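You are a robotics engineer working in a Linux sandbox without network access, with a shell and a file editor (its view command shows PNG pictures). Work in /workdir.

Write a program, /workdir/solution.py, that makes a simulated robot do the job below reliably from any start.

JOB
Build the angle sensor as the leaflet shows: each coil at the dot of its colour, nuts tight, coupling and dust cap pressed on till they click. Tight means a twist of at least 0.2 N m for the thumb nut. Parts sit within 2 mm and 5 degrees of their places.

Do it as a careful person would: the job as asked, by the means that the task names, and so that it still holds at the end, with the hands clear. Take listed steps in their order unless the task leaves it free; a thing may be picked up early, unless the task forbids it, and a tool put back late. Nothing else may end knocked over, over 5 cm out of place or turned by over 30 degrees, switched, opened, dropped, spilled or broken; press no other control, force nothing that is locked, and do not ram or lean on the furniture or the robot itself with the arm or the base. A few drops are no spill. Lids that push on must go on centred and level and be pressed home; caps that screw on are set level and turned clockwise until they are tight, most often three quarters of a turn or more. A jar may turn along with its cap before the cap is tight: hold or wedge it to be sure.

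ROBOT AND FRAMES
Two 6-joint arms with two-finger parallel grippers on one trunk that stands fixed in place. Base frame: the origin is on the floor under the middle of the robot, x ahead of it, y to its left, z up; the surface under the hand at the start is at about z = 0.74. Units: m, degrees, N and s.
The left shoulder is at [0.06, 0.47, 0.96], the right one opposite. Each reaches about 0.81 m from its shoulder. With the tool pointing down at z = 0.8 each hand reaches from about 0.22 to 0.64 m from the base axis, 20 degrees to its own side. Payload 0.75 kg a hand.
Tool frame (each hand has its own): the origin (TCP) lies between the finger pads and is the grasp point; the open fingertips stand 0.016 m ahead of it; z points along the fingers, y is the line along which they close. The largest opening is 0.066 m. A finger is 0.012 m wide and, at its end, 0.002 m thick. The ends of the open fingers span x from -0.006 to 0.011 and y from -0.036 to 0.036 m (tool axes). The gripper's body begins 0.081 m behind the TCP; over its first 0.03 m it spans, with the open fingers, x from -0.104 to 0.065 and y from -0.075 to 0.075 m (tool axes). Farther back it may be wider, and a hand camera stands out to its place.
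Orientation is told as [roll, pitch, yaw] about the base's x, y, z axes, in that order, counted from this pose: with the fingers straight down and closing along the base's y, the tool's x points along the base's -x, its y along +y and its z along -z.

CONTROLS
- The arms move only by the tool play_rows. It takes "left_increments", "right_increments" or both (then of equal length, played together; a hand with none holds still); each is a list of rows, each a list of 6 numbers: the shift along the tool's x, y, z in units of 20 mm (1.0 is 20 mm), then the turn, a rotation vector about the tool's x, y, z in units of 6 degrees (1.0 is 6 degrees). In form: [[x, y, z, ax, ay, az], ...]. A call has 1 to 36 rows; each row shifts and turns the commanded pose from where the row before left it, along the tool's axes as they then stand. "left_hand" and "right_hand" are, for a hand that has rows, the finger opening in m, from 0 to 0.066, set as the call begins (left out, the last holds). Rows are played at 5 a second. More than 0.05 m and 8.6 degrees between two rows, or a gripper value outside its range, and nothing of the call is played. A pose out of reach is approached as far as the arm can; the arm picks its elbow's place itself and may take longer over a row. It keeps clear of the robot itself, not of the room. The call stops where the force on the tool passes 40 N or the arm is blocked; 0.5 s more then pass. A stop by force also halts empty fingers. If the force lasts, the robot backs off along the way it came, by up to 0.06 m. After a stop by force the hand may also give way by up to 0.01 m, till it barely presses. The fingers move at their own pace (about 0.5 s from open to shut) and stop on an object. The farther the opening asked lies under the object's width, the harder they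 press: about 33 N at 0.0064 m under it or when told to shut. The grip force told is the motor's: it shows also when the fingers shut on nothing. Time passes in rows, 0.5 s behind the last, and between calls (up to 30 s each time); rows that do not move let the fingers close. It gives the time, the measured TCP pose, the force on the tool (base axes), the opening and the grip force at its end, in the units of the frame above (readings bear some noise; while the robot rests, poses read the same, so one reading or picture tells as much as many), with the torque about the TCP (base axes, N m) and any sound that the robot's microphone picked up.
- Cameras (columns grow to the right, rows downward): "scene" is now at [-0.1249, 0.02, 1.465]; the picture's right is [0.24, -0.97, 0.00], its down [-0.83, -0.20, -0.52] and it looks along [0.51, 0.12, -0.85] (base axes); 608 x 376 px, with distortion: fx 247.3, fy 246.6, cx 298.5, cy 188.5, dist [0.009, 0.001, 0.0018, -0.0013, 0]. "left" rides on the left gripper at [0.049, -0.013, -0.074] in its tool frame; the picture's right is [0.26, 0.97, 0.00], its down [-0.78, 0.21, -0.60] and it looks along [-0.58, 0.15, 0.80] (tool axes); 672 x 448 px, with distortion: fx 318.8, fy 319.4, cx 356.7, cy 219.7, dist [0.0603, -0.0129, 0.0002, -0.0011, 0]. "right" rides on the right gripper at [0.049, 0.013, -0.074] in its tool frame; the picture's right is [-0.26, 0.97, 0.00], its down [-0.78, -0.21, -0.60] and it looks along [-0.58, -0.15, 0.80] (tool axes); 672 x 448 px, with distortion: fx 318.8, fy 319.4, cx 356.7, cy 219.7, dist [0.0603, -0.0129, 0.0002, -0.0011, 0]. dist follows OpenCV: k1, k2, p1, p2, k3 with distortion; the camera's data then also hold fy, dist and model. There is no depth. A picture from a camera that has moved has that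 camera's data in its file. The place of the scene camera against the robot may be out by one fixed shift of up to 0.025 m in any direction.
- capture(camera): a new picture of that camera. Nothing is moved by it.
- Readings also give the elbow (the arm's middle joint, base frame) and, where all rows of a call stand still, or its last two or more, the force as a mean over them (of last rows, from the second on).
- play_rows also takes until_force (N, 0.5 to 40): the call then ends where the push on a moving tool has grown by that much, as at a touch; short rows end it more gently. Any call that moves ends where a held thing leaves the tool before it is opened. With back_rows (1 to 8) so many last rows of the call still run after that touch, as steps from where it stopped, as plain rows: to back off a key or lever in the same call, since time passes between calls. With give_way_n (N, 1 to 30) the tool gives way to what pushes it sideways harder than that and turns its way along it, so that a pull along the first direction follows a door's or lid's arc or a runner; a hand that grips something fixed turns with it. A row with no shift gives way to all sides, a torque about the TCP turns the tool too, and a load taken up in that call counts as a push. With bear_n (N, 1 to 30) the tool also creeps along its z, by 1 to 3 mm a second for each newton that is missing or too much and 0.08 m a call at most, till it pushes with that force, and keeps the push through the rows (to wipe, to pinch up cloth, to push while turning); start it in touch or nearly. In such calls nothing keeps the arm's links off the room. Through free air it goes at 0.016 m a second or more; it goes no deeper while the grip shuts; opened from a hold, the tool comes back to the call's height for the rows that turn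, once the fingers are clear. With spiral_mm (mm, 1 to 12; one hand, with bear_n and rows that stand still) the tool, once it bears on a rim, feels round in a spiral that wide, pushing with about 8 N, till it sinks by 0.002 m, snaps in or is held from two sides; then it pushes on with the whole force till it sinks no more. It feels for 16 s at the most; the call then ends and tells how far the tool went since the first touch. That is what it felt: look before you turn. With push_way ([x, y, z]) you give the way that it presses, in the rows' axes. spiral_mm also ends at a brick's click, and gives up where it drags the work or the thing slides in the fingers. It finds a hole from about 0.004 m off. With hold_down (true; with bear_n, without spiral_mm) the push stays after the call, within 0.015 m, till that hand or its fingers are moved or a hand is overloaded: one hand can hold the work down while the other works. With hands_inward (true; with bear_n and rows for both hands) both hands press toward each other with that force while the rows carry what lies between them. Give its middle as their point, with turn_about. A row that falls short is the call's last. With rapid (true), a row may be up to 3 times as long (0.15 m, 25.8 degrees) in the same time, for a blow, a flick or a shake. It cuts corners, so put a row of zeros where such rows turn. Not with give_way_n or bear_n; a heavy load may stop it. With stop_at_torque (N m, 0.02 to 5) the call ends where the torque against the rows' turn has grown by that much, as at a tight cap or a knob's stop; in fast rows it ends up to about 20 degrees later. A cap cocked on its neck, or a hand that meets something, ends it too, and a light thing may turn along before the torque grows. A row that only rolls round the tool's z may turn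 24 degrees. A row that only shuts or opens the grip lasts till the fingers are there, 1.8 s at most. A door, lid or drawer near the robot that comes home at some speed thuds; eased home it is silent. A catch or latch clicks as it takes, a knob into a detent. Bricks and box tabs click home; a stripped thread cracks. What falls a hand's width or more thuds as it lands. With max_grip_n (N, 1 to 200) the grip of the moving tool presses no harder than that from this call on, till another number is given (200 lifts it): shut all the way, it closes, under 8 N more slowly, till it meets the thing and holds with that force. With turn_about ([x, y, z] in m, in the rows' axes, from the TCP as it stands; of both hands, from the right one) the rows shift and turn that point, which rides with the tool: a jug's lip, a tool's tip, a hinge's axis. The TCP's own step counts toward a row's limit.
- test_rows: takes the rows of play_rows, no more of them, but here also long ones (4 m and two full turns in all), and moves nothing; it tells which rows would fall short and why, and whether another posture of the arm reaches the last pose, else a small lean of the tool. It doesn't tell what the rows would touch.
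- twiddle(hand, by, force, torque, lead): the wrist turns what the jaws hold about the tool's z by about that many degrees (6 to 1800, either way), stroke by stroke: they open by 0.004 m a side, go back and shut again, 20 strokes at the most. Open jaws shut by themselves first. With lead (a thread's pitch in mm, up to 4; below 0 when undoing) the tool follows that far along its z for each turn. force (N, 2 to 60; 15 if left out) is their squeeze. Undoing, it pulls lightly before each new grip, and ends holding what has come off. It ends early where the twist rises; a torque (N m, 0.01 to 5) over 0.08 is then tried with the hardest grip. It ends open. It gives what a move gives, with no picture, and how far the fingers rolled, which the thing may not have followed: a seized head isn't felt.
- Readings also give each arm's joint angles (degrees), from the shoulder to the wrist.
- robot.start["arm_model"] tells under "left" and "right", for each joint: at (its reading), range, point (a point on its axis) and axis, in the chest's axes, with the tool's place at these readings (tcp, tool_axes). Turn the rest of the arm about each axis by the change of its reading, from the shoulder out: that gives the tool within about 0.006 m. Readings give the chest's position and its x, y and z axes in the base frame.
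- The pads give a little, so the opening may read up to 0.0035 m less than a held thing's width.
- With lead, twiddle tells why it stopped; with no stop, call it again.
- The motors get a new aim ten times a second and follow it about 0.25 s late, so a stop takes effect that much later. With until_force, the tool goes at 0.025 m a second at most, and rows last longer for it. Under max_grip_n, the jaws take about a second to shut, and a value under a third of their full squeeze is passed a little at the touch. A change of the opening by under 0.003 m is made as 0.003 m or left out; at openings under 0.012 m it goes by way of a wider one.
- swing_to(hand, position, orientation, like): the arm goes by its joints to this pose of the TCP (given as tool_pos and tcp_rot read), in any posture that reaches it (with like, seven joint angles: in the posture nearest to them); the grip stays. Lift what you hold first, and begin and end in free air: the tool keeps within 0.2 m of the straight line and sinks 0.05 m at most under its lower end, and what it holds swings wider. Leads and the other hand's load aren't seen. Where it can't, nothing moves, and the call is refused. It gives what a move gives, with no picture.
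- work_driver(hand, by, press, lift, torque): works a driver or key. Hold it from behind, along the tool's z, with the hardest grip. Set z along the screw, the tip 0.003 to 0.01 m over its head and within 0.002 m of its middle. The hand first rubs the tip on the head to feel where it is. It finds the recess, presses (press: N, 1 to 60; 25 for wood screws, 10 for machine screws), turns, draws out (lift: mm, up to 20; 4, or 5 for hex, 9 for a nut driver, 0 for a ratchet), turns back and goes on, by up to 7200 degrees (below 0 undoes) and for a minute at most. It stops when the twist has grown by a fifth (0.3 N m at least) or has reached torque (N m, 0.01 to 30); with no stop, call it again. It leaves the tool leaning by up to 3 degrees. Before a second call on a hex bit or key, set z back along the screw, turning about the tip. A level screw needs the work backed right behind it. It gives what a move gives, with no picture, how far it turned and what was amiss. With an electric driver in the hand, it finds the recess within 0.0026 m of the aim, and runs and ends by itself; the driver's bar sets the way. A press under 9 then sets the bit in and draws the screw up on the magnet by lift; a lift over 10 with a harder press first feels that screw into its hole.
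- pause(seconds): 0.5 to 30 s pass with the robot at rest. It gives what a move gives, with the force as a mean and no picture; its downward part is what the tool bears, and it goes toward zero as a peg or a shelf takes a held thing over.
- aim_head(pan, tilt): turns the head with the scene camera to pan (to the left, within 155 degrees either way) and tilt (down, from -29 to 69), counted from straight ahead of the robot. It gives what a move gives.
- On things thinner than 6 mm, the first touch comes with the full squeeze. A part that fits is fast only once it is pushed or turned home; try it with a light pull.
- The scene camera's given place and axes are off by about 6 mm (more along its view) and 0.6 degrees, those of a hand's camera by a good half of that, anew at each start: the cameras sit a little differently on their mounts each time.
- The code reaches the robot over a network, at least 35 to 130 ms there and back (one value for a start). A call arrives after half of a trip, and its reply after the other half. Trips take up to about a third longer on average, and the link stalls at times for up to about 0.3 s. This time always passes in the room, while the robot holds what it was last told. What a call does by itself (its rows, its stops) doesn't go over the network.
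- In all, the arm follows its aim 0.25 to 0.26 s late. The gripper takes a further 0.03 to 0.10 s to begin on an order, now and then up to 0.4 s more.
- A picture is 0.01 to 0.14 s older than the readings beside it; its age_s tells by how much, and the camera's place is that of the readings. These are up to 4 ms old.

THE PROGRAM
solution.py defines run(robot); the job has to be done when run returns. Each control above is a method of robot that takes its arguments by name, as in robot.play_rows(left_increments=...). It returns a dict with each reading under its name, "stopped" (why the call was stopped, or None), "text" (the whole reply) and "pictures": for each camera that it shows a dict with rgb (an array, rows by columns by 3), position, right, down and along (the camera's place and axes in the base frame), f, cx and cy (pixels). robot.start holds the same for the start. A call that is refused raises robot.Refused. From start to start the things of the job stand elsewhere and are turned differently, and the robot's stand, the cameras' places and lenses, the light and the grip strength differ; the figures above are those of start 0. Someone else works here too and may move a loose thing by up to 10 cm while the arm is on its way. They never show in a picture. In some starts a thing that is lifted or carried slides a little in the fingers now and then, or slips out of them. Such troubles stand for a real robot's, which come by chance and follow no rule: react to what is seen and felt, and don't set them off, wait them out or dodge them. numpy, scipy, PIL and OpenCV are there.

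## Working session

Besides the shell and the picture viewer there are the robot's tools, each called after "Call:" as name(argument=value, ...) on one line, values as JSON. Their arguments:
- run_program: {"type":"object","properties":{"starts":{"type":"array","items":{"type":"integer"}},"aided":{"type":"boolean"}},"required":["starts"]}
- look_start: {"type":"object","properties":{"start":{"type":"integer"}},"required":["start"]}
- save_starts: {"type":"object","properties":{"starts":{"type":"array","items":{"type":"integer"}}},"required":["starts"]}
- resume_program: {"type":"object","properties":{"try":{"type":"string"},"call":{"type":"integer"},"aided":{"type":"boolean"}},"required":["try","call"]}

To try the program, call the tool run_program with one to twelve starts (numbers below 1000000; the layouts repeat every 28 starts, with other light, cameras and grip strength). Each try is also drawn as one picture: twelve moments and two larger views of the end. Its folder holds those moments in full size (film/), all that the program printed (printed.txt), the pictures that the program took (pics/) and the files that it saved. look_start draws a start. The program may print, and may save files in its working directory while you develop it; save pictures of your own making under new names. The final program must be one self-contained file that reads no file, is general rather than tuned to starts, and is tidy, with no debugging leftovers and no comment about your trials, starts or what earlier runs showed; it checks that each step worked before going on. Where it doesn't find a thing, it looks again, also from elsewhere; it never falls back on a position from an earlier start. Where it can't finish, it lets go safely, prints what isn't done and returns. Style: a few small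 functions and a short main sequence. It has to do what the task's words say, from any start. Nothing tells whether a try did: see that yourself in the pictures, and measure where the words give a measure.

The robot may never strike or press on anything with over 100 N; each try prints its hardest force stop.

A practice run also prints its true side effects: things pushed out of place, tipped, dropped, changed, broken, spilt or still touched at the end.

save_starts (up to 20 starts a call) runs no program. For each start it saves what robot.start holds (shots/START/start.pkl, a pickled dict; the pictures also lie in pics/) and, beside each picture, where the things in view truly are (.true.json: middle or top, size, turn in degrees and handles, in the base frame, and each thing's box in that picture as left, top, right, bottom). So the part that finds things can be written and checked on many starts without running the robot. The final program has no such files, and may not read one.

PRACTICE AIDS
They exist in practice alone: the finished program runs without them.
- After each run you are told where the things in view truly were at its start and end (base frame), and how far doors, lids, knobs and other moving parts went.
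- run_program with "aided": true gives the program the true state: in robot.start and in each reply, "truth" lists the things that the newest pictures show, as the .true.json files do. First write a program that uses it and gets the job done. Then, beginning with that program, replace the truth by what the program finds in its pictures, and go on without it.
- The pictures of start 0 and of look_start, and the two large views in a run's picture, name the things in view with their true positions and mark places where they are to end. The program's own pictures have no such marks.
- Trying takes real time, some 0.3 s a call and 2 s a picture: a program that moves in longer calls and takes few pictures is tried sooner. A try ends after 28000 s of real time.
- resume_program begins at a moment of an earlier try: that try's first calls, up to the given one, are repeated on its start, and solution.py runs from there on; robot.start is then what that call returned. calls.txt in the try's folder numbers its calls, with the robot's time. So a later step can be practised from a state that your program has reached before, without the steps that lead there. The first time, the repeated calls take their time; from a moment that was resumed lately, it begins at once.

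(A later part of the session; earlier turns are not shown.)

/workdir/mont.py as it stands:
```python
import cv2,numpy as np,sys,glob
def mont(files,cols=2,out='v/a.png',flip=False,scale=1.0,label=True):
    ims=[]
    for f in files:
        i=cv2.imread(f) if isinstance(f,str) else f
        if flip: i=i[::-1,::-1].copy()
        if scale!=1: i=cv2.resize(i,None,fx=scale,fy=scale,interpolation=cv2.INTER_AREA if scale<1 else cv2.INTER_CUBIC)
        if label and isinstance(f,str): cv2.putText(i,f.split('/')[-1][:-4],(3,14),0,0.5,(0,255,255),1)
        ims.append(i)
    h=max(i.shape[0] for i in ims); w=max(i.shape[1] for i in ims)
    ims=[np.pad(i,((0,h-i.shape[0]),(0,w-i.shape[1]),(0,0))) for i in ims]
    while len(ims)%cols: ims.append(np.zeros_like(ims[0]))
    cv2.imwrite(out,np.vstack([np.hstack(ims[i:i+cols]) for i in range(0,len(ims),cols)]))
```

View /workdir/v/a.png

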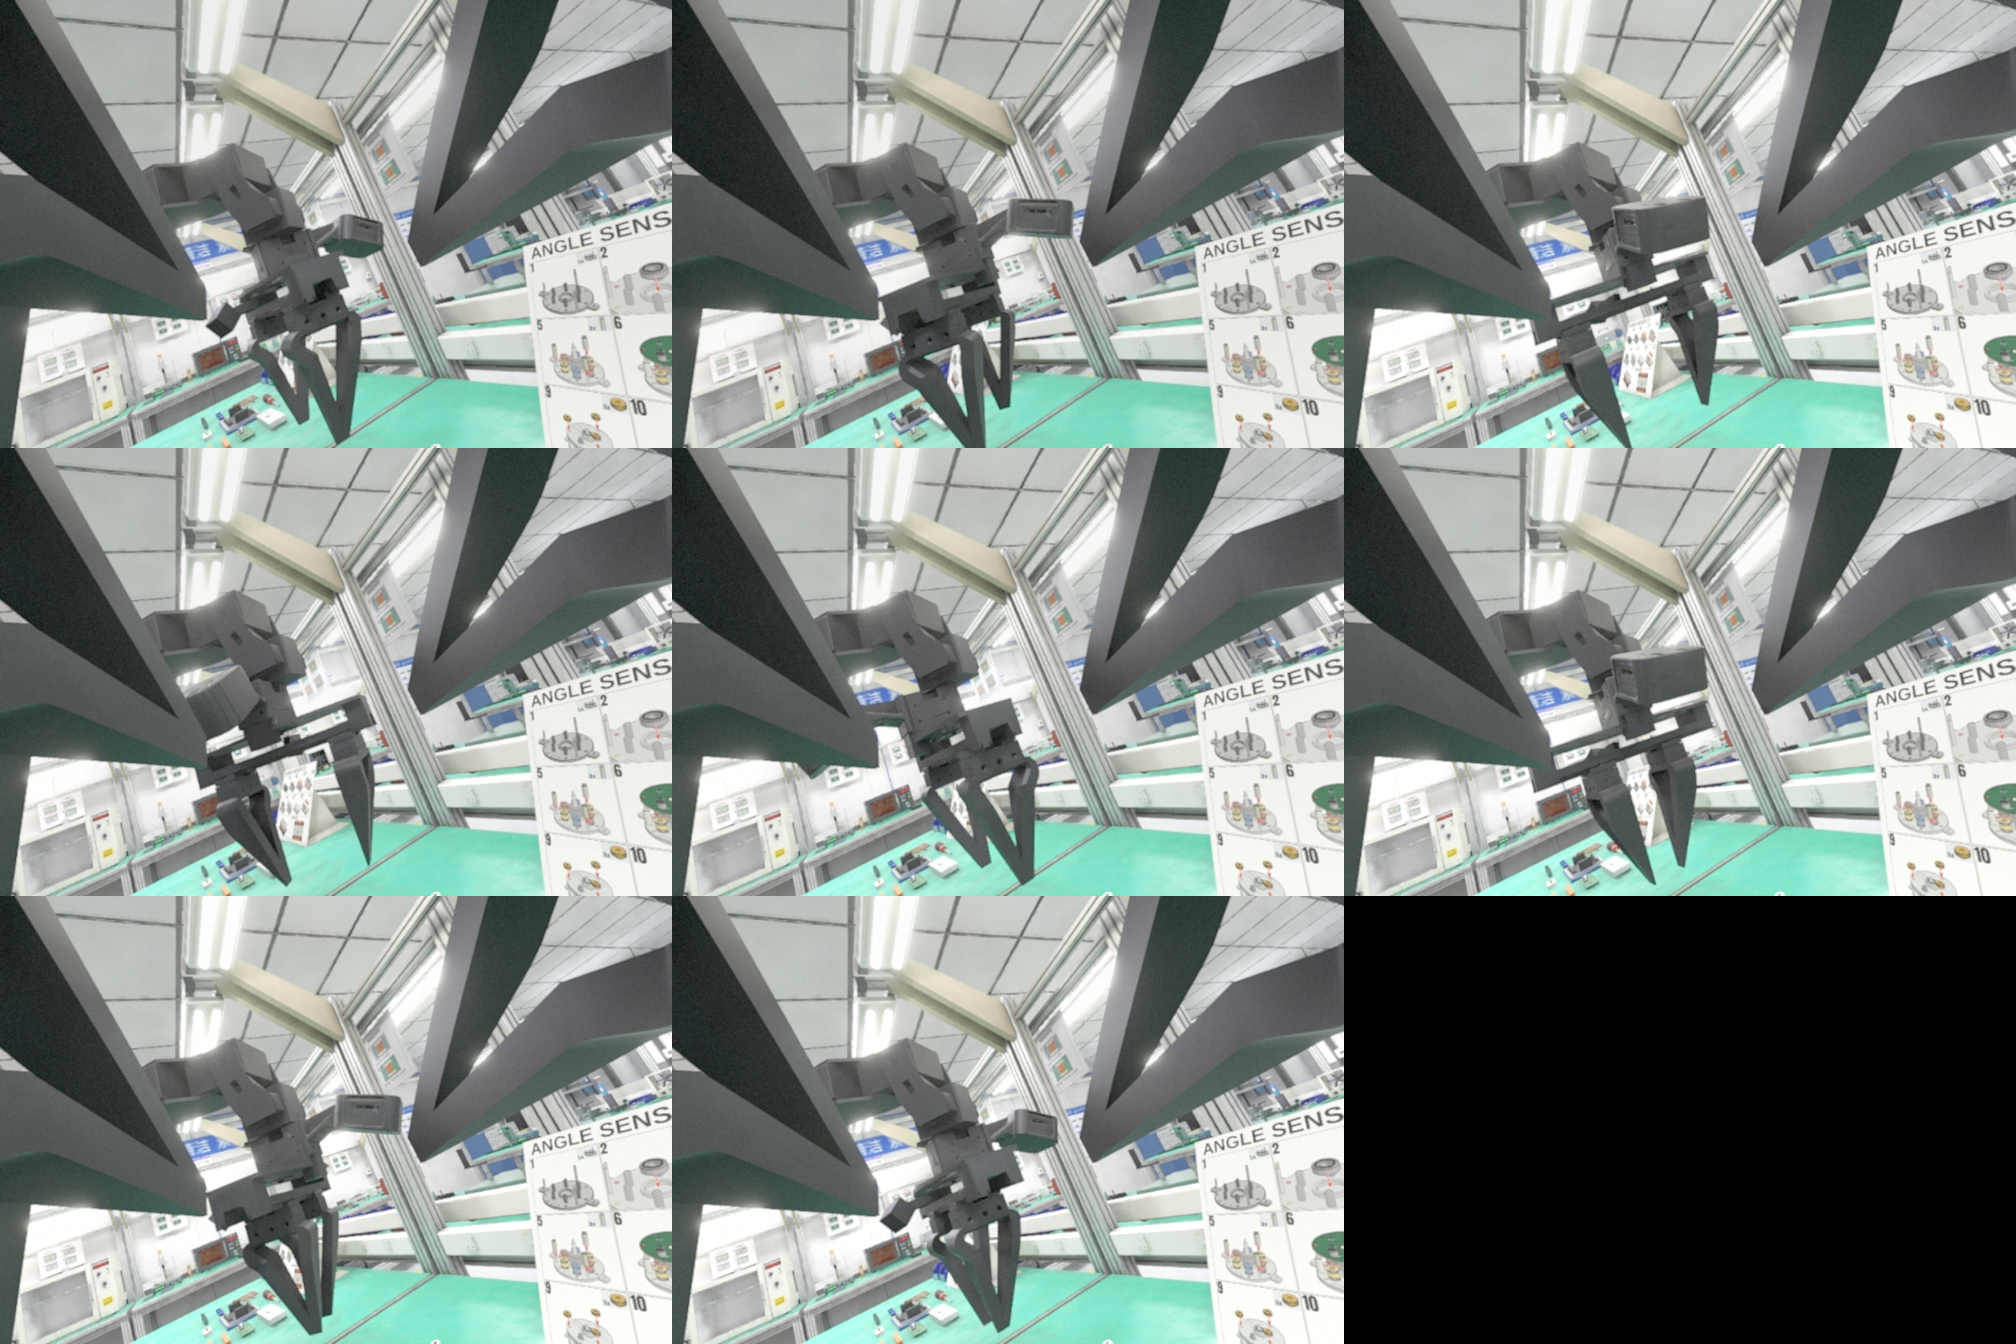

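View /workdir/v/b.png

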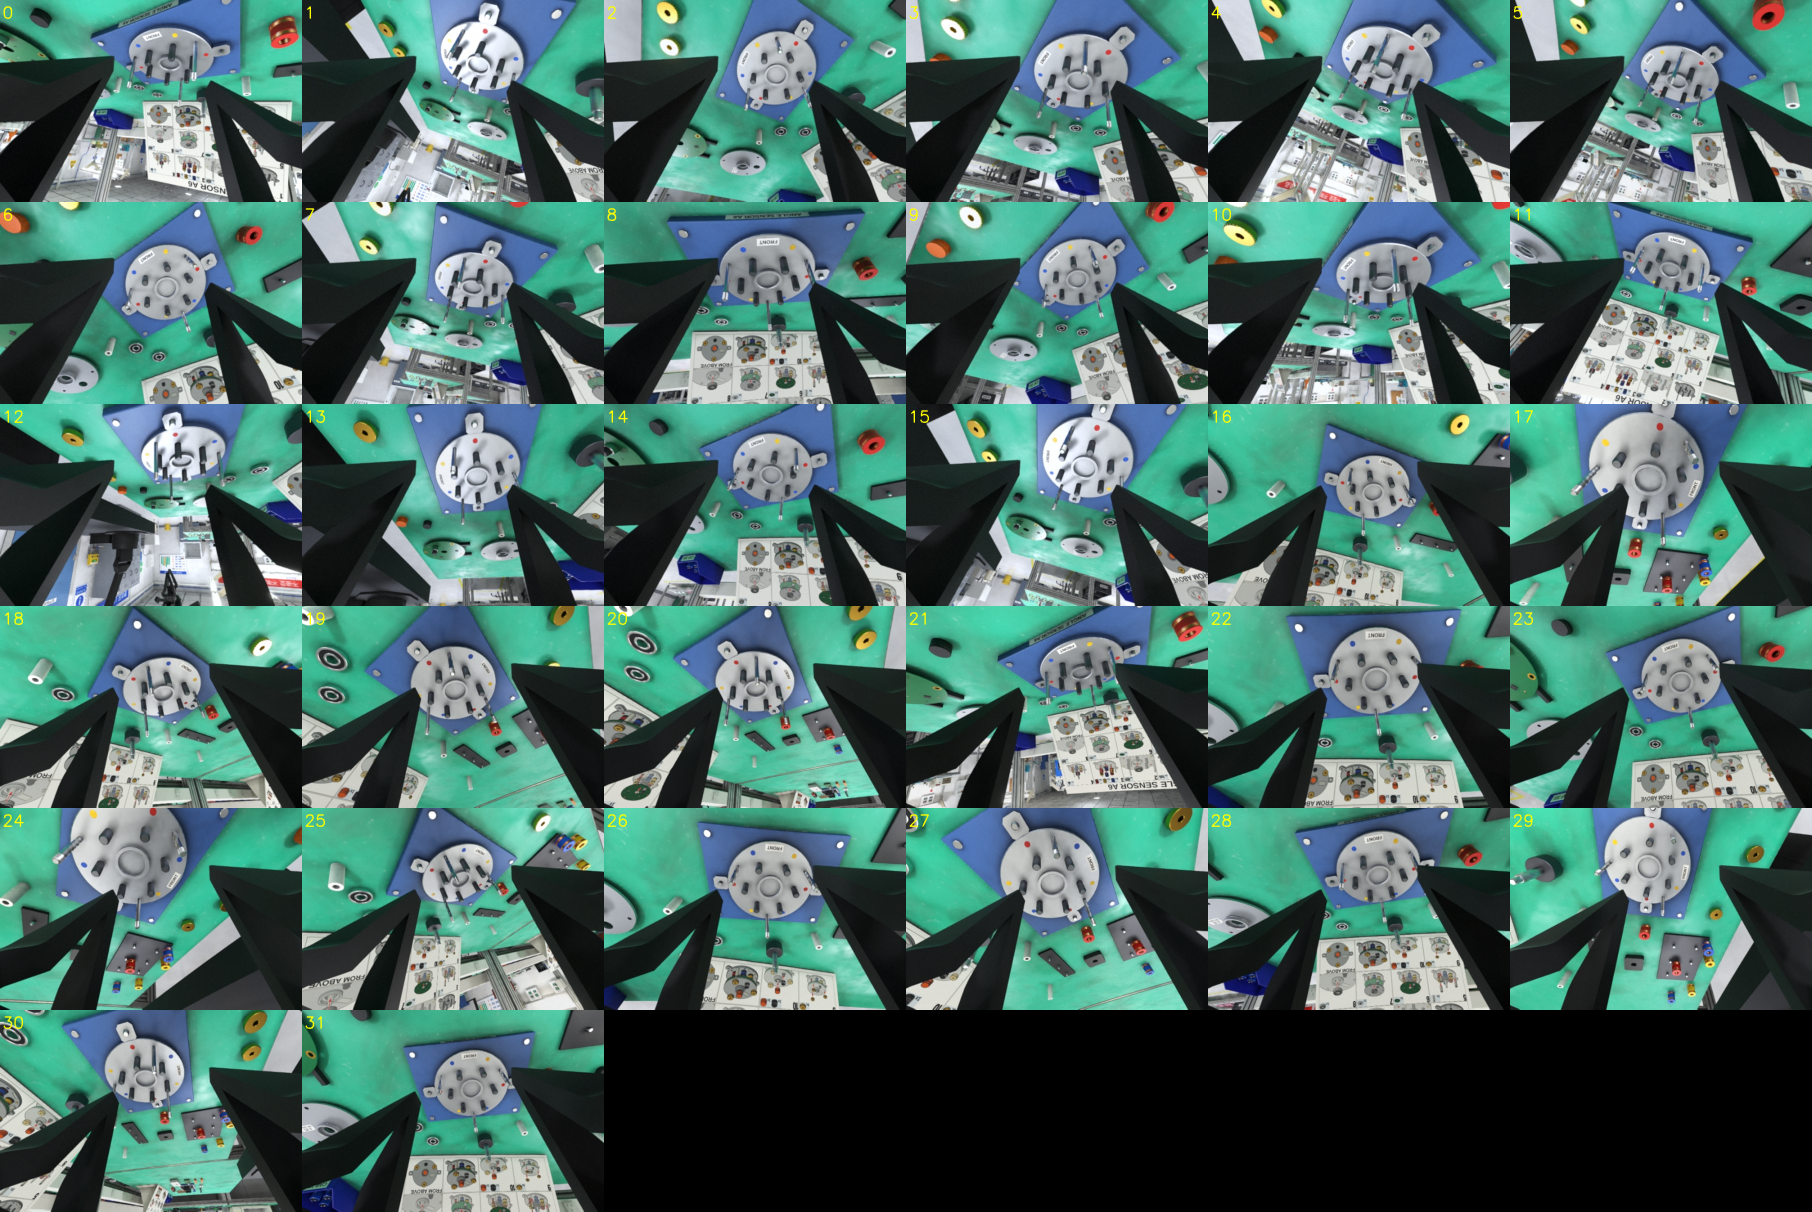

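```bash
cd /workdir; cat > t4.py <<'EOF'
import pickle
from mont import *
log=pickle.load(open('runs/007_start0/log.pkl','rb'))
im=lambda t:[l['pic']['rgb'][...,::-1].copy() for l in log if l['tag']==t]
b=im('base')
mont([b[22][0:300,160:560],b[8][0:300,160:560],b[24][0:300,100:500],b[10][0:300,200:600]],2,'v/b.png',scale=2.2)
EOF
python3 t4.py
```

```text
(no output)
```

View /workdir/v/b.png

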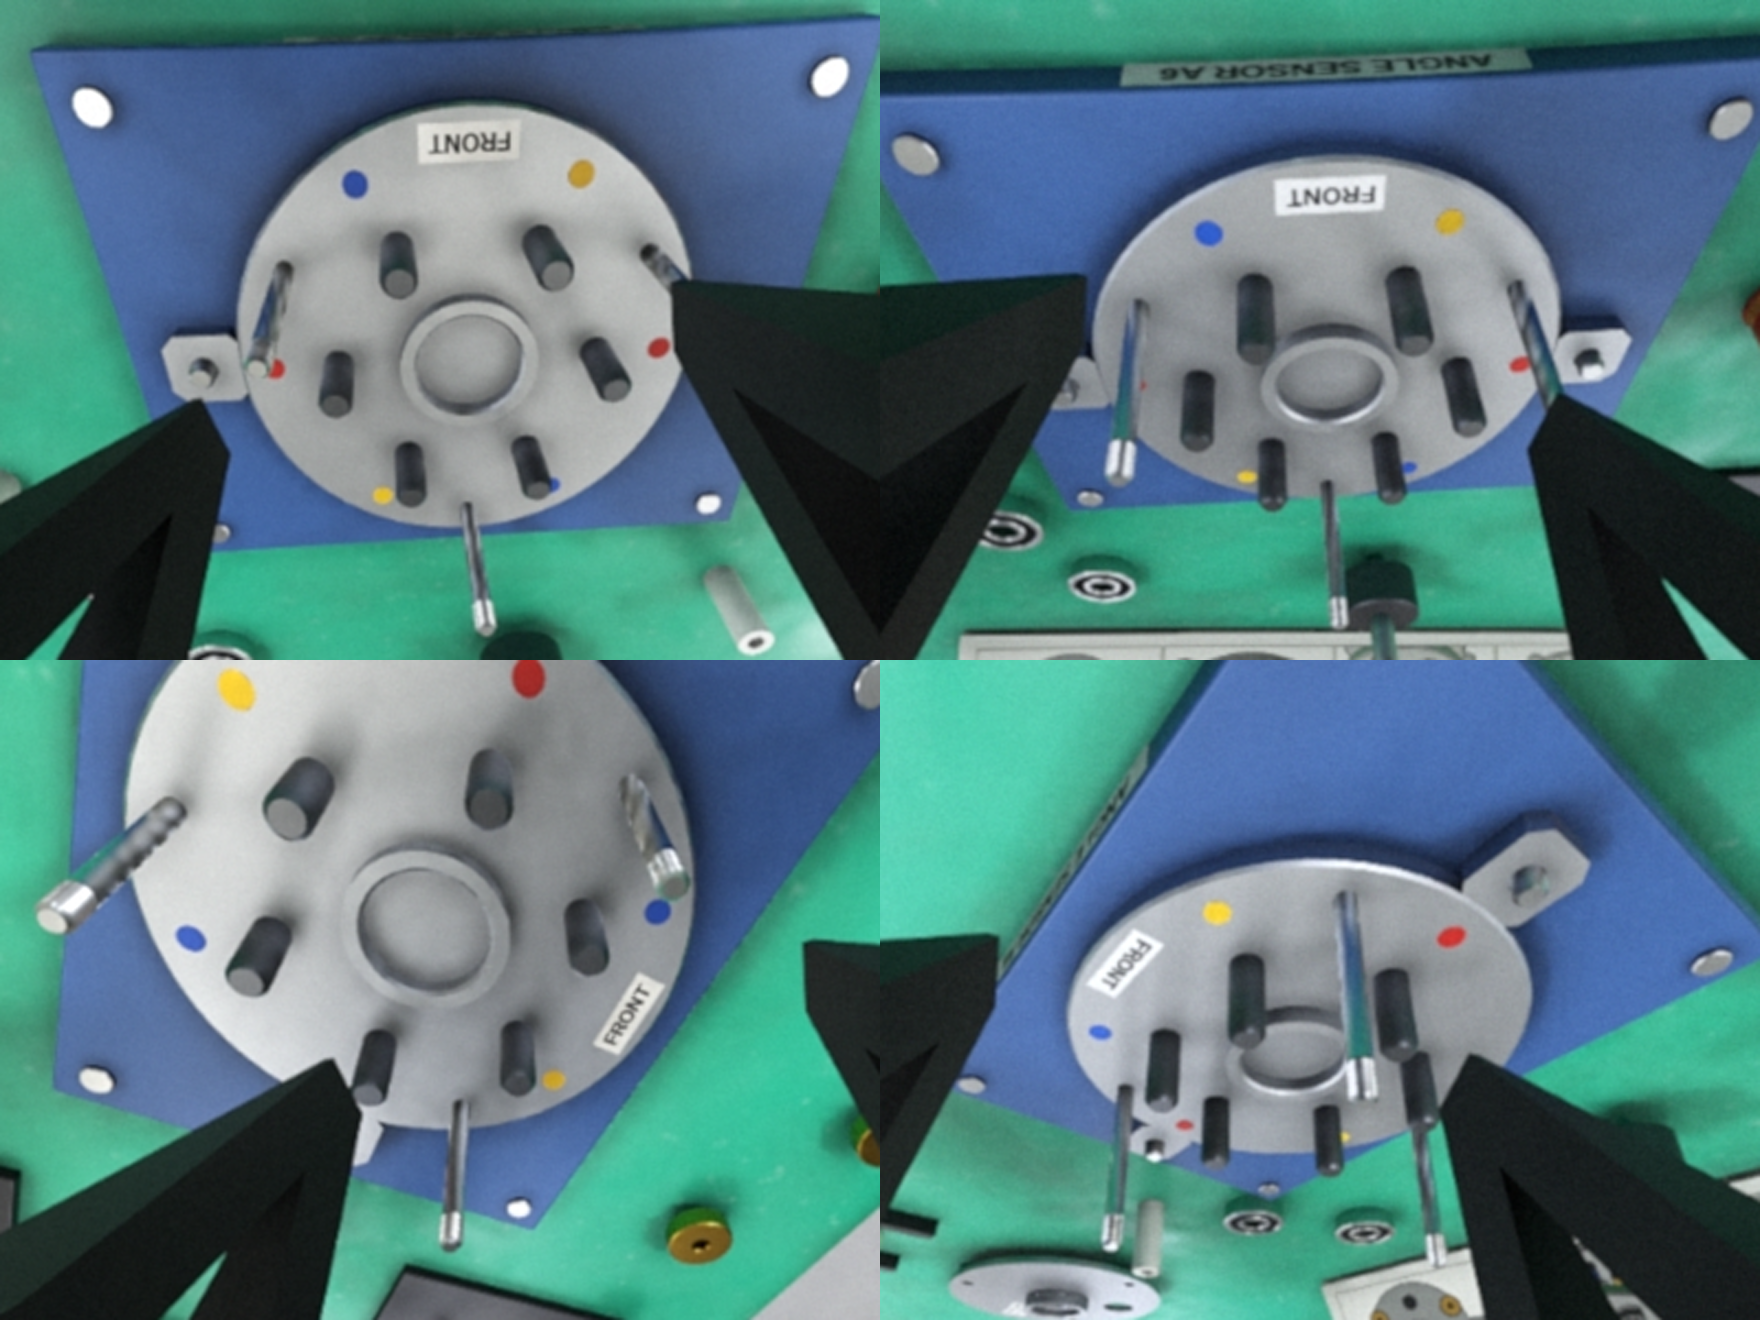

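```bash
cd /workdir; cat > t5.py <<'EOF'
import sys; sys.path.insert(0,'exp')
from kin import *
import cv2
from scipy.optimize import least_squares
np.set_printoptions(precision=4,suppress=True,linewidth=200)
log=[l for l in pickle.load(open('runs/007_start0/log.pkl','rb')) if l['tag']=='base']
obs={22:(160,0,0,0,dict(d3=(355,184),d2=(581,173),d1=(658,348),d4=(276,369),d5=(383,495),d0=(553,484),c3=(400,283),c2=(556,274),c1=(614,385),c4=(336,404),c5=(411,494),c0=(537,488),f2=(285,268),f1=(649,251),f0=(467,506),r2=(257,369),r0=(486,628),b2=(92,107),b1=(829,76),b0=(708,503),k2=(32,48),k0=(729,519))),
8:(160,0,880,0,dict(d3=(1209,233),d2=(1450,221),d1=(1519,364),d5=(1247,477),d0=(1409,467),c3=(1254,353),c2=(1415,346),c1=(1470,428),c4=(1197,443),c5=(1272,505),c0=(1392,497),r2=(1119,478),r0=(1340,625),f2=(1139,304),f1=(1516,286),f0=(1327,484),b2=(916,155),b1=(1731,119),b3=(1090,498),k3=(1070,510))),
24:(100,0,0,660,dict(d5=(236,690),d4=(528,677),d3=(657,912),d2=(553,1080),d0=(191,938),c5=(289,818),c4=(491,808),c3=(592,958),c2=(518,1081),c1=(372,1091),c0=(246,979),r0=(53,916),r2=(674,881),r1=(451,1243),f0=(172,810),f2=(632,785),f1=(459,1106),b0=(97,1080),b1=(519,1208),k0=(54,1088),k1=(534,1228)))}
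def pt(k,g):
    i=int(k[1]);Rd,Rc,Hc,Rr,Hr,bx,by,bz,kx,ky,kz=g
    a=np.radians(30+60*i);u=np.array([np.cos(a),np.sin(a),0]);a=np.radians(120*i);w=np.array([np.cos(a),np.sin(a),0]);s=np.array([(1,1),(-1,1),(-1,-1),(1,-1),(0,0),(0,0)][i])
    return dict(d=Rd*u,c=Rc*u+[0,0,Hc],f=Rr*w,r=Rr*w+[0,0,Hr],b=np.r_[s*[bx,by],bz],k=np.r_[s*[kx,ky],kz])[k[0]]
def proj(p,C):
    x=C[...,0]/C[...,2];y=C[...,1]/C[...,2];k1,k2,p1,p2,k3=p['dist'];r2=x*x+y*y;f=1+k1*r2+k2*r2*r2
    return np.stack([p['f']*(x*f+2*p1*x*y+p2*(r2+2*x*x))+p['cx'],p['fy']*(y*f+p1*(r2+2*y*y)+2*p2*x*y)+p['cy']],-1)
def res(x):
    o=[]
    for n,(v,(x0,y0,X0,Y0,d)) in enumerate(obs.items()):
        p=log[v]['pic'];R=Rot.from_rotvec(x[14+6*n+3:14+6*n+6]).as_matrix()@np.stack([p['right'],p['down'],p['along']],1);c=p['position']+x[14+6*n:14+6*n+3]
        for k,(X,Y) in d.items():
            o+=list(proj(p,(pt(k,x[:11])+x[11:14]-c)@R)-[x0+(X-X0+.5)/2.2-.5,y0+(Y-Y0+.5)/2.2-.5])
        o+=list(x[14+6*n:14+6*n+3]/0.01)
    return np.array(o)
x=np.r_[.058,.038,.02,.058,.06,.07,.09,-.005,.08,.1,-.006,.405,-.005,.758,np.zeros(18)]
s=least_squares(res,x);print(s.x[:14],s.fun.std());print(s.x[14:].reshape(3,6)*[1000,1000,1000,57.3,57.3,57.3])
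EOF
python3 t5.py
```

```text
[ 0.0595  0.0395  0.0239  0.0596  0.0568  0.0694  0.0923 -0.0062  0.0811  0.1036 -0.0094  0.4175  0.0027  0.761 ] 0.46872987233671987
[[ 2.1501  2.324   1.649   1.2343  2.9915 -6.0081]
 [-0.1484  0.741  -0.0812 -0.2188  0.1115  1.2402]
 [-2.0017 -3.065  -1.5678  0.3609  2.7087 -5.7975]]
```

```bash
cd /workdir; mkdir -p src; cat > src/a_geom.py <<'EOF'
import itertools
from collections import namedtuple

import cv2
import numpy as np
from scipy.spatial.transform import Rotation

MM = 0.001
DEG = np.pi / 180
UP = np.array([0.0, 0.0, 1.0])


# ---------------------------------------------------------------- poses

def turn(vector):
    return cv2.Rodrigues(np.asarray(vector, float))[0]


def turn_of(matrix):
    return Rotation.from_matrix(matrix).as_rotvec()


def rot_y(angle):
    return turn([0, angle, 0])


def rot_z(angle):
    return turn([0, 0, angle])


def pose(place=(0, 0, 0), axes=np.eye(3)):
    out = np.eye(4)
    out[:3, :3], out[:3, 3] = axes, place
    return out


def inv(a):
    return pose(-a[:3, :3].T @ a[:3, 3], a[:3, :3].T)


def carry(a, points):
    return np.asarray(points) @ a[:3, :3].T + a[:3, 3]


def shifted(a, by):
    return pose(a[:3, 3] + by, a[:3, :3])


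def nudged(a, step):
    """The pose shifted by step[:3] and turned about its own origin by step[3:]."""
    return pose(a[:3, 3] + step[:3], turn(step[3:]) @ a[:3, :3])


def step_between(a, b):
    return np.r_[b[:3, 3] - a[:3, 3], turn_of(b[:3, :3] @ a[:3, :3].T)]


def unit(v):
    return v / np.maximum(np.linalg.norm(v, axis=-1, keepdims=True), 1e-12)


def polar(radius, degrees):
    return radius * np.cos(degrees * DEG), radius * np.sin(degrees * DEG)


def wrap(angle):
    return (angle + np.pi) % (2 * np.pi) - np.pi
EOF
cat > src/c_vis.py <<'EOF'


# ---------------------------------------------------------------- shapes and their outlines

def tube(radius, z0, z1, at=(0, 0), bore=0.0, edges="tbs"):
    """An upright tube in mm. edges: t top rim, b bottom rim, s sides, i and j the bore's rims."""
    return at[0] * MM, at[1] * MM, z0 * MM, z1 * MM, radius * MM, bore * MM, edges


def ring(radius, z, at=(0, 0)):
    return at[0] * MM, at[1] * MM, z * MM, radius * MM


def polygon(corners, z):
    points = [np.array([x, y, z]) * MM for x, y in corners]
    return list(zip(points, points[1:] + points[:1]))


class Shape:
    """A rigid thing made of upright tubes, with further circles and lines that show on it."""

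    def __init__(self, tubes, rings=(), lines=()):
        self.tubes = np.array([t[:6] for t in tubes])
        rings, sides = list(rings), []
        for x, y, z0, z1, radius, bore, edges in tubes:
            rims = {"t": (z1, radius), "b": (z0, radius), "i": (z1, bore), "j": (z0, bore)}
            rings += [(x, y) + rims[e] for e in edges if e in rims]
            if "s" in edges:
                count = int(np.clip((z1 - z0) / (1.7 * MM), 1, 24))
                heights = z0 + (np.arange(count) + 0.5) / count * (z1 - z0)
                sides += [(x, y, z, radius, way) for z in heights for way in (-1, 1)]
        self.sides = np.array(sides).reshape(-1, 5)
        points, ways = [], []
        for x, y, z, radius in rings:
            count = int(np.clip(radius / (0.27 * MM), 16, 110))
            a = (np.arange(count) + 0.5) / count * 2 * np.pi
            points.append(np.c_[x + radius * np.cos(a), y + radius * np.sin(a), z + 0 * a])
            ways.append(np.c_[-np.sin(a), np.cos(a), 0 * a])
        for start, end in lines:
            count = int(np.clip(np.linalg.norm(end - start) / (3.1 * MM), 3, 36))
            points.append(start + np.outer((np.arange(count) + 0.5) / count, end - start))
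            ways.append(np.tile(unit(end - start), (count, 1)))
        self.points, self.ways = np.vstack(points), np.vstack(ways)

    def outline(self, eye):
        """Points on the edges as seen from eye, and the edges' directions there."""
        away = eye[:2] - self.sides[:, :2]
        radius = self.sides[:, 3]
        spread = np.arccos(np.minimum(radius / np.maximum(np.linalg.norm(away, axis=1), 1e-9), 1))
        a = np.arctan2(away[:, 1], away[:, 0]) + self.sides[:, 4] * spread
        sides = self.sides[:, :3] + radius[:, None] * np.c_[np.cos(a), np.sin(a), 0 * a]
        return np.vstack([self.points, sides]), np.vstack([self.ways, np.tile(UP, (len(a), 1))])

    def hides(self, eye, points, grow):
        """Which points the tubes, made larger by grow, hide from eye."""
        ray = points - eye
        x, y, z0, z1, radius, bore = (c[None, :] for c in self.tubes.T)
        dx, dy, dz = (np.where(abs(c) < 1e-9, 1e-9, c)[:, None] for c in ray.T)
        low, high = (z0 - grow - eye[2]) / dz, (z1 + grow - eye[2]) / dz
        flat = dx * dx + dy * dy
        middle = ((x - eye[0]) * dx + (y - eye[1]) * dy) / flat
        miss = (x - eye[0]) ** 2 + (y - eye[1]) ** 2 - middle ** 2 * flat
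        outer = np.sqrt(np.maximum((radius + grow) ** 2 - miss, 0) / flat)
        inner = np.sqrt(np.maximum(np.where(bore > 0, bore - grow, 0) ** 2 - miss, 0) / flat)
        enter = np.maximum(np.maximum(np.minimum(low, high), middle - outer), 0)
        leave = np.minimum(np.minimum(np.maximum(low, high), middle + outer), 1)
        return ((enter < leave) & ((enter < middle - inner) | (leave > middle + inner))).any(1)


class View:
    """A picture, the pose of its camera, and the part of it that the fingers leave free."""

    def __init__(self, picture, camera):
        self.rgb, self.camera = picture["rgb"], camera
        self.matrix = np.array([[picture["f"], 0, picture["cx"]], [0, picture["fy"], picture["cy"]], [0, 0, 1]])
        self.dist = np.asarray(picture["dist"], float)
        self.free = np.zeros(self.rgb.shape[:2], np.uint8)
        self.free[3:-3, 3:-3] = 1
        self.smooth = cv2.GaussianBlur(self.rgb.astype(np.float32), (0, 0), 0.7)
        self.slopes = [cv2.Scharr(self.smooth, cv2.CV_32F, 1 - k, k, scale=1 / 32) for k in (0, 1)]

    def pixels(self, points, camera=None):
        """Where the points show; those behind the camera land outside the picture."""
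        local = carry(inv(self.camera if camera is None else camera), points)
        depth = np.maximum(local[..., 2], 1e-3)
        x, y = np.clip(local[..., 0] / depth, -1.9, 1.9), np.clip(local[..., 1] / depth, -1.9, 1.9)
        k1, k2, p1, p2, _ = self.dist
        r2 = x * x + y * y
        gain = 1 + k1 * r2 + k2 * np.minimum(r2, 3) ** 2
        u = x * gain + 2 * p1 * x * y + p2 * (r2 + 2 * x * x)
        v = y * gain + p1 * (r2 + 2 * y * y) + 2 * p2 * x * y
        out = np.stack([u, v], -1) * self.matrix.diagonal()[:2] + self.matrix[:2, 2]
        return np.where(local[..., 2:] > 0.01, out, -1e3)

    def rays(self, pixels):
        flat = cv2.undistortPoints(np.asarray(pixels, float).reshape(-1, 1, 2), self.matrix, self.dist)[:, 0]
        return np.c_[flat, np.ones(len(flat))] @ self.camera[:3, :3].T

    def at_height(self, pixels, z):
        rays, eye = self.rays(pixels), self.camera[:3, 3]
        return eye + rays * ((z - eye[2]) / np.minimum(rays[:, 2], -1e-3))[:, None]

    def sample(self, image, pixels):
        grid = np.asarray(pixels, np.float32).reshape(len(pixels), -1, 2)
        out = cv2.remap(image, grid, None, cv2.INTER_LINEAR)
        return out.reshape(pixels.shape[:-1] + image.shape[2:])

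    def shows(self, pixels):
        u, v = np.rint(pixels).astype(int).T
        height, width = self.free.shape
        return self.free[np.clip(v, 0, height - 1), np.clip(u, 0, width - 1)] > 0

    def edge_strength(self, pixels, normals):
        """How much more the colour changes across the expected edge than along it."""
        gx, gy = (self.sample(s, pixels) for s in self.slopes)
        nx, ny = normals[:, 0, None, None], normals[:, 1, None, None]
        across = np.linalg.norm(gx * nx + gy * ny, axis=-1)
        along = np.linalg.norm(gx * ny - gy * nx, axis=-1)
        return np.maximum(across - along, 0)


Edges = namedtuple("Edges", "points pixels normals index")
Fit = namedtuple("Fit", "pose score count information")


def visible_edges(view, shape, place, others=()):
    """The edges of a shape at this place that the picture should show."""
    eye = view.camera[:3, 3]
    own_eye = carry(inv(place), eye)
    points, ways = shape.outline(own_eye)
    world = carry(place, points)
    pixels = view.pixels(world)
    index = np.flatnonzero(view.shows(pixels))
    index = index[~shape.hides(own_eye, points[index], -0.15 * MM)]
    for other, other_place in others:
        back = inv(other_place)
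        index = index[~other.hides(carry(back, eye), carry(back, world[index]), 0.6 * MM)]
    way = view.pixels(carry(place, points[index] + 0.2 * MM * ways[index])) - pixels[index]
    return Edges(world[index], pixels[index], unit(way[:, ::-1] * [1, -1]), index)


def find_edges(view, edges, reach):
    """For each expected edge point, the offset in pixels to the likeliest edge and its weight."""
    offsets = np.arange(-reach - 0.5, reach + 0.6, 0.5)
    strength = view.edge_strength(edges.pixels[:, None] + offsets[:, None] * edges.normals[:, None], edges.normals)
    middle = strength[:, 1:-1]
    peak = (middle >= strength[:, :-2]) & (middle > strength[:, 2:])
    merit = peak * middle / (middle + 6) * np.exp(-0.5 * (offsets[1:-1] / (0.8 * reach)) ** 2)
    best = merit.argmax(1)
    rows = np.arange(len(best))
    a, b, c = (strength[rows, best + k] for k in range(3))
    offset = offsets[best + 1] + 0.25 * np.clip((a - c) / np.minimum(a - 2 * b + c, -1e-6), -1, 1)
    return offset, peak[rows, best] * b * b / (b * b + 25)


def edge_gains(view, edges, centre):
    """Pixels that each edge point moves across its edge per shift and per turn about centre."""
    local = carry(inv(view.camera), edges.points)
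    scale = view.matrix[0, 0] / local[:, 2:]
    push = np.c_[edges.normals, -(edges.normals * local[:, :2]).sum(1) / local[:, 2]] * scale
    push = push @ view.camera[:3, :3].T
    return np.c_[push, np.cross(edges.points - centre, push)]


def fit_shape(view, shape, guess, spread, others=(), reaches=(6, 4, 3, 2, 2, 1.5), start=None):
    """Pulls a shape onto the picture's edges. spread is the covariance of the guess."""
    prior = np.linalg.inv(spread)
    place, information = guess if start is None else start, prior
    for reach in reaches:
        edges = visible_edges(view, shape, place, others)
        if len(edges.index) < 8:
            return Fit(guess, 0.0, 0, prior)
        offset, weight = find_edges(view, edges, reach)
        gains, drift, step = edge_gains(view, edges, place[:3, 3]), step_between(guess, place), np.zeros(6)
        for width in (0.7 * reach, 0.4 * reach, 0.3 * reach):
            trust = weight / (1 + ((offset - gains @ step) / width) ** 2) ** 2
            trust *= 0.5 / max(0.3 * reach, 0.5) ** 2
            information = prior + gains.T @ (trust[:, None] * gains)
            step = np.linalg.solve(information, gains.T @ (trust * offset) - prior @ drift)
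        place = nudged(place, step)
    score = np.mean(weight / (1 + ((offset - gains @ step) / 0.8) ** 4))
    return Fit(place, score, len(offset), information)


def likely_shifts(view, edges, reach, count):
    """The shifts of the picture, within reach pixels, at which the edges fit best."""
    stride = max(1.0, reach / 22)
    line = np.arange(-reach, reach + 0.1, stride)
    shifts = np.stack(np.meshgrid(line, line), -1).reshape(-1, 2)
    pick = np.linspace(0, len(edges.index) - 1, min(len(edges.index), 120)).astype(int)
    strength = view.edge_strength(edges.pixels[pick, None] + shifts, edges.normals[pick])
    merit = (strength / (strength + 4)).mean(0).reshape(len(line), -1)
    peaks = np.flatnonzero(merit == cv2.dilate(merit, np.ones((5, 5))))
    return shifts[peaks[np.argsort(-merit.ravel()[peaks])[:count]]]


def search_shape(view, shape, guess, spread, others=(), reach=20, count=3, reaches=(4, 3, 2, 2, 1.5)):
    """As fit_shape, from a guess that may be out by up to reach pixels."""
    edges = visible_edges(view, shape, guess, others)
    if len(edges.index) < 8:
        return Fit(guess, 0.0, 0, np.linalg.inv(spread))
    gains = edge_gains(view, edges, guess[:3, 3])
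    solve = np.linalg.solve(np.linalg.inv(spread) + gains.T @ gains, gains.T)
    fits = [fit_shape(view, shape, guess, spread, others, reaches, nudged(guess, solve @ (edges.normals @ shift)))
            for shift in likely_shifts(view, edges, reach, count)]
    return max(fits, key=lambda fit: fit.score * min(1, fit.count / (0.7 * len(edges.index))))


def spread_of(shift_mm, turn_deg, axes=np.eye(3)):
    """Covariance of a pose from its standard deviations along and about the given axes."""
    frame = np.kron(np.eye(2), axes)
    sigma = np.r_[np.broadcast_to(shift_mm, 3) * MM, np.broadcast_to(turn_deg, 3) * DEG]
    return frame @ np.diag(sigma ** 2) @ frame.T
EOF
cat > dev.py <<'EOF'
import pickle,sys,glob,time
exec(open('/workdir/src/a_geom.py').read()); exec(open('/workdir/src/c_vis.py').read())
from mont import mont
np.set_printoptions(precision=2,suppress=True,linewidth=200)
def campose(p):
    U,_,V=np.linalg.svd(np.stack([p['right'],p['down'],p['along']],1)); return pose(p['position'],U@V)
def darkmask(v):
    d=(v.smooth.max(2)<62).astype(np.uint8); d=cv2.morphologyEx(d,cv2.MORPH_OPEN,np.ones((5,5)))
    n,lab=cv2.connectedComponents(d); m=np.isin(lab,[l for l in set(lab[330,[5,100,570,666]])|set(lab[440,[60,150,560,620]]) if l])
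    v.free&=1-cv2.dilate(m.astype(np.uint8),np.ones((7,7)))
def draw(v,items,s=2,crop=None,others=()):
    im=cv2.resize(v.rgb[...,::-1],None,fx=s,fy=s,interpolation=cv2.INTER_CUBIC)
    allp=[]
    for sh,T in items:
        e=visible_edges(v,sh,T,[o for o in list(items)+list(others) if o[1] is not T])
        allp.append(e.pixels)
        for p in e.pixels: cv2.circle(im,tuple(np.rint(((p+.5)*s-.5)*16).astype(int)),14,(255,0,255),-1,cv2.LINE_AA,4)
    if crop:
        P=np.vstack(allp); c=(P.min(0)+P.max(0))/2*s if len(P) else np.array([300,200])*s
        im=cv2.getRectSubPix(im,(crop,crop) if np.isscalar(crop) else crop,tuple(map(float,np.rint(c))))
    return im
EOF
cat > t6.py <<'EOF'
from dev import *
from scipy.optimize import least_squares
log=[l for l in pickle.load(open('runs/007_start0/log.pkl','rb')) if l['tag']=='base']
G=dict(Rd=60,rd=3.5,Rc=40,rc=4.7,hc=22,rct=3.6,Hc=24,Rr=60,rr=2.4,Hr=57,rrt=2.8,hr=48,bx=69.5,by=92,bz=-6.2,br=5,kx=81,ky=103.6,kz=-9,tz=-21,R=70,dz=-2,so=20,si=16.3,sh=5,lx0=-64,lx1=-53,ly=13)
def base(g):
    t=[tube(g['R'],g['kz'],0,edges='t'),tube(g['so'],0,g['sh'],bore=g['si'],edges='ti')];rs=[]
    for i in range(6):
        at=polar(g['Rc'],30+60*i);t+=[tube(g['rc'],0,g['hc'],at,edges='bs'),tube(g['rct'],g['hc'],g['Hc'],at,edges='t')];rs.append(ring(g['rd'],0.1,polar(g['Rd'],30+60*i)))
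    for i in range(3):
        at=polar(g['Rr'],120*i);t+=[tube(g['rr'],0,g['hr'],at,edges='s'),tube(g['rrt'],g['hr'],g['Hr'],at,edges='ts')]
    for a in(1,-1):
        for b in(1,-1): t.append(tube(g['br'],g['kz'],g['bz'],(a*g['bx'],b*g['by']),edges='t'))
    L=polygon([(g['kx'],g['ky']),(-g['kx'],g['ky']),(-g['kx'],-g['ky']),(g['kx'],-g['ky'])],g['kz'])+polygon([(g['lx0'],g['ly']),(g['lx1'],g['ly']),(g['lx1'],-g['ly']),(g['lx0'],-g['ly'])],0.1)
    return Shape(t,rs,L)
if __name__=='__main__':
    S=base(G);B=pose([.4175,.0027,.761]);V=[];F=[]
    for i,l in enumerate(log):
        v=View(l['pic'],campose(l['pic']));darkmask(v);t=time.time();best=None
        c=v.camera[:3,3]
        # prior: turn about the camera
        A=np.eye(6);d=B[:3,3]-c;A[:3,3:]=np.array([[0,d[2],-d[1]],[-d[2],0,d[0]],[d[1],-d[0],0]])
        sp=A@spread_of(6,4)@A.T
        for roll in(-6,-3,0,3,6):
            M=pose(c)@pose(axes=turn(v.camera[:3,2]*roll*DEG))@pose(-c)
            f=search_shape(v,S,M@B,sp,reach=44,count=2,reaches=(8,6,4,3,3,2,2,1.5))
            if best is None or f.score>best.score: best=f
        ct=B@inv(best.pose)@v.camera
        print(i,'%.2f'%best.score,best.count,step_between(v.camera,ct)*np.r_[[1000]*3,[57.3]*3],'%.2f'%(time.time()-t))
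        v.camera=ct;V.append(v)
    pickle.dump([v.camera for v in V],open('cams7.pkl','wb'))
    mont([draw(V[i],[(S,B)],crop=(800,600)) for i in(22,8,24,10)],2)
EOF
python3 t6.py
```

```text
0 0.60 976 [-1.85 -0.    0.33 -0.36  0.5   1.01] 0.57
1 0.61 942 [-4.46  0.37  1.92  1.14  0.41  1.1 ] 0.45
2 0.60 1007 [-3.84 -0.47  0.24  0.66 -0.06  1.34] 0.48
3 0.60 986 [-3.41 -0.39  0.85  0.51  0.38  1.27] 0.49
4 0.59 974 [-3.66 -0.49  2.24  0.89  0.72  1.1 ] 0.51
5 0.61 1042 [-3.92 -1.28  2.47  0.92  0.54  1.2 ] 0.48
6 0.56 1021 [-2.49  0.85 -0.4   0.34 -0.13  1.24] 0.53
7 0.62 1048 [-4.87 -0.7   2.21  0.92  0.31  1.39] 0.48
8 0.62 971 [-1.31 -0.41  0.42  0.11 -0.03  1.36] 0.53
9 0.60 1016 [-2.56  0.87 -0.16  0.13  0.1   1.23] 0.51
10 0.60 952 [-3.11 -0.49  0.35  0.07  0.4   1.22] 0.45
11 0.66 1035 [-1.13 -0.37  0.01 -0.06  0.15  1.22] 0.47
12 0.62 961 [-4.87  0.76  1.3   0.88  0.52  1.07] 0.45
13 0.61 938 [-3.29  1.12  0.57  0.53  0.35  1.23] 0.44
14 0.59 1023 [-1.85  0.56 -0.04  0.13  0.26  1.16] 0.47
15 0.60 928 [-3.45  0.9   0.89  0.73  0.43  1.18] 0.50
16 0.63 996 [-0.71  2.77  1.02  0.84  2.92 -6.05] 0.43
17 0.48 910 [-2.5  -2.98 -1.29  0.45  2.27 -5.79] 0.45
18 0.64 1014 [-1.24  2.15  1.21  1.29  3.83 -6.38] 0.46
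19 0.60 1023 [-1.51  0.75  0.64  0.83  3.5  -5.96] 0.48
20 0.63 1056 [-3.27  1.01 -0.1   1.13  3.65 -6.3 ] 0.47
21 0.63 945 [ 4.95 -1.65 -1.    3.    1.92 -5.54] 0.45
22 0.56 969 [-0.59 -0.1   0.41  1.94  2.35 -5.77] 0.49
23 0.60 1015 [-0.06 -1.2   0.28  1.76  2.01 -5.22] 0.47
24 0.49 944 [-1.44 -3.13 -0.8   0.18  2.86 -5.72] 0.42
25 0.63 1059 [-1.02  3.28  2.7   1.56  4.59 -5.98] 0.43
26 0.59 1005 [-2.08  0.37 -0.45  1.5   1.83 -5.59] 0.42
27 0.56 931 [-2.11  0.01  0.78  0.61  3.24 -5.77] 0.39
28 0.61 989 [ 1.8  -1.33 -0.52  2.53  2.59 -5.73] 0.44
29 0.54 965 [-0.96 -2.76 -1.48  0.6   2.42 -5.24] 0.46
30 0.63 975 [-3.15  0.14  0.46  0.98  3.91 -6.04] 0.40
31 0.61 1042 [ 0.85 -0.86  0.1   1.85  2.66 -5.59] 0.42
```

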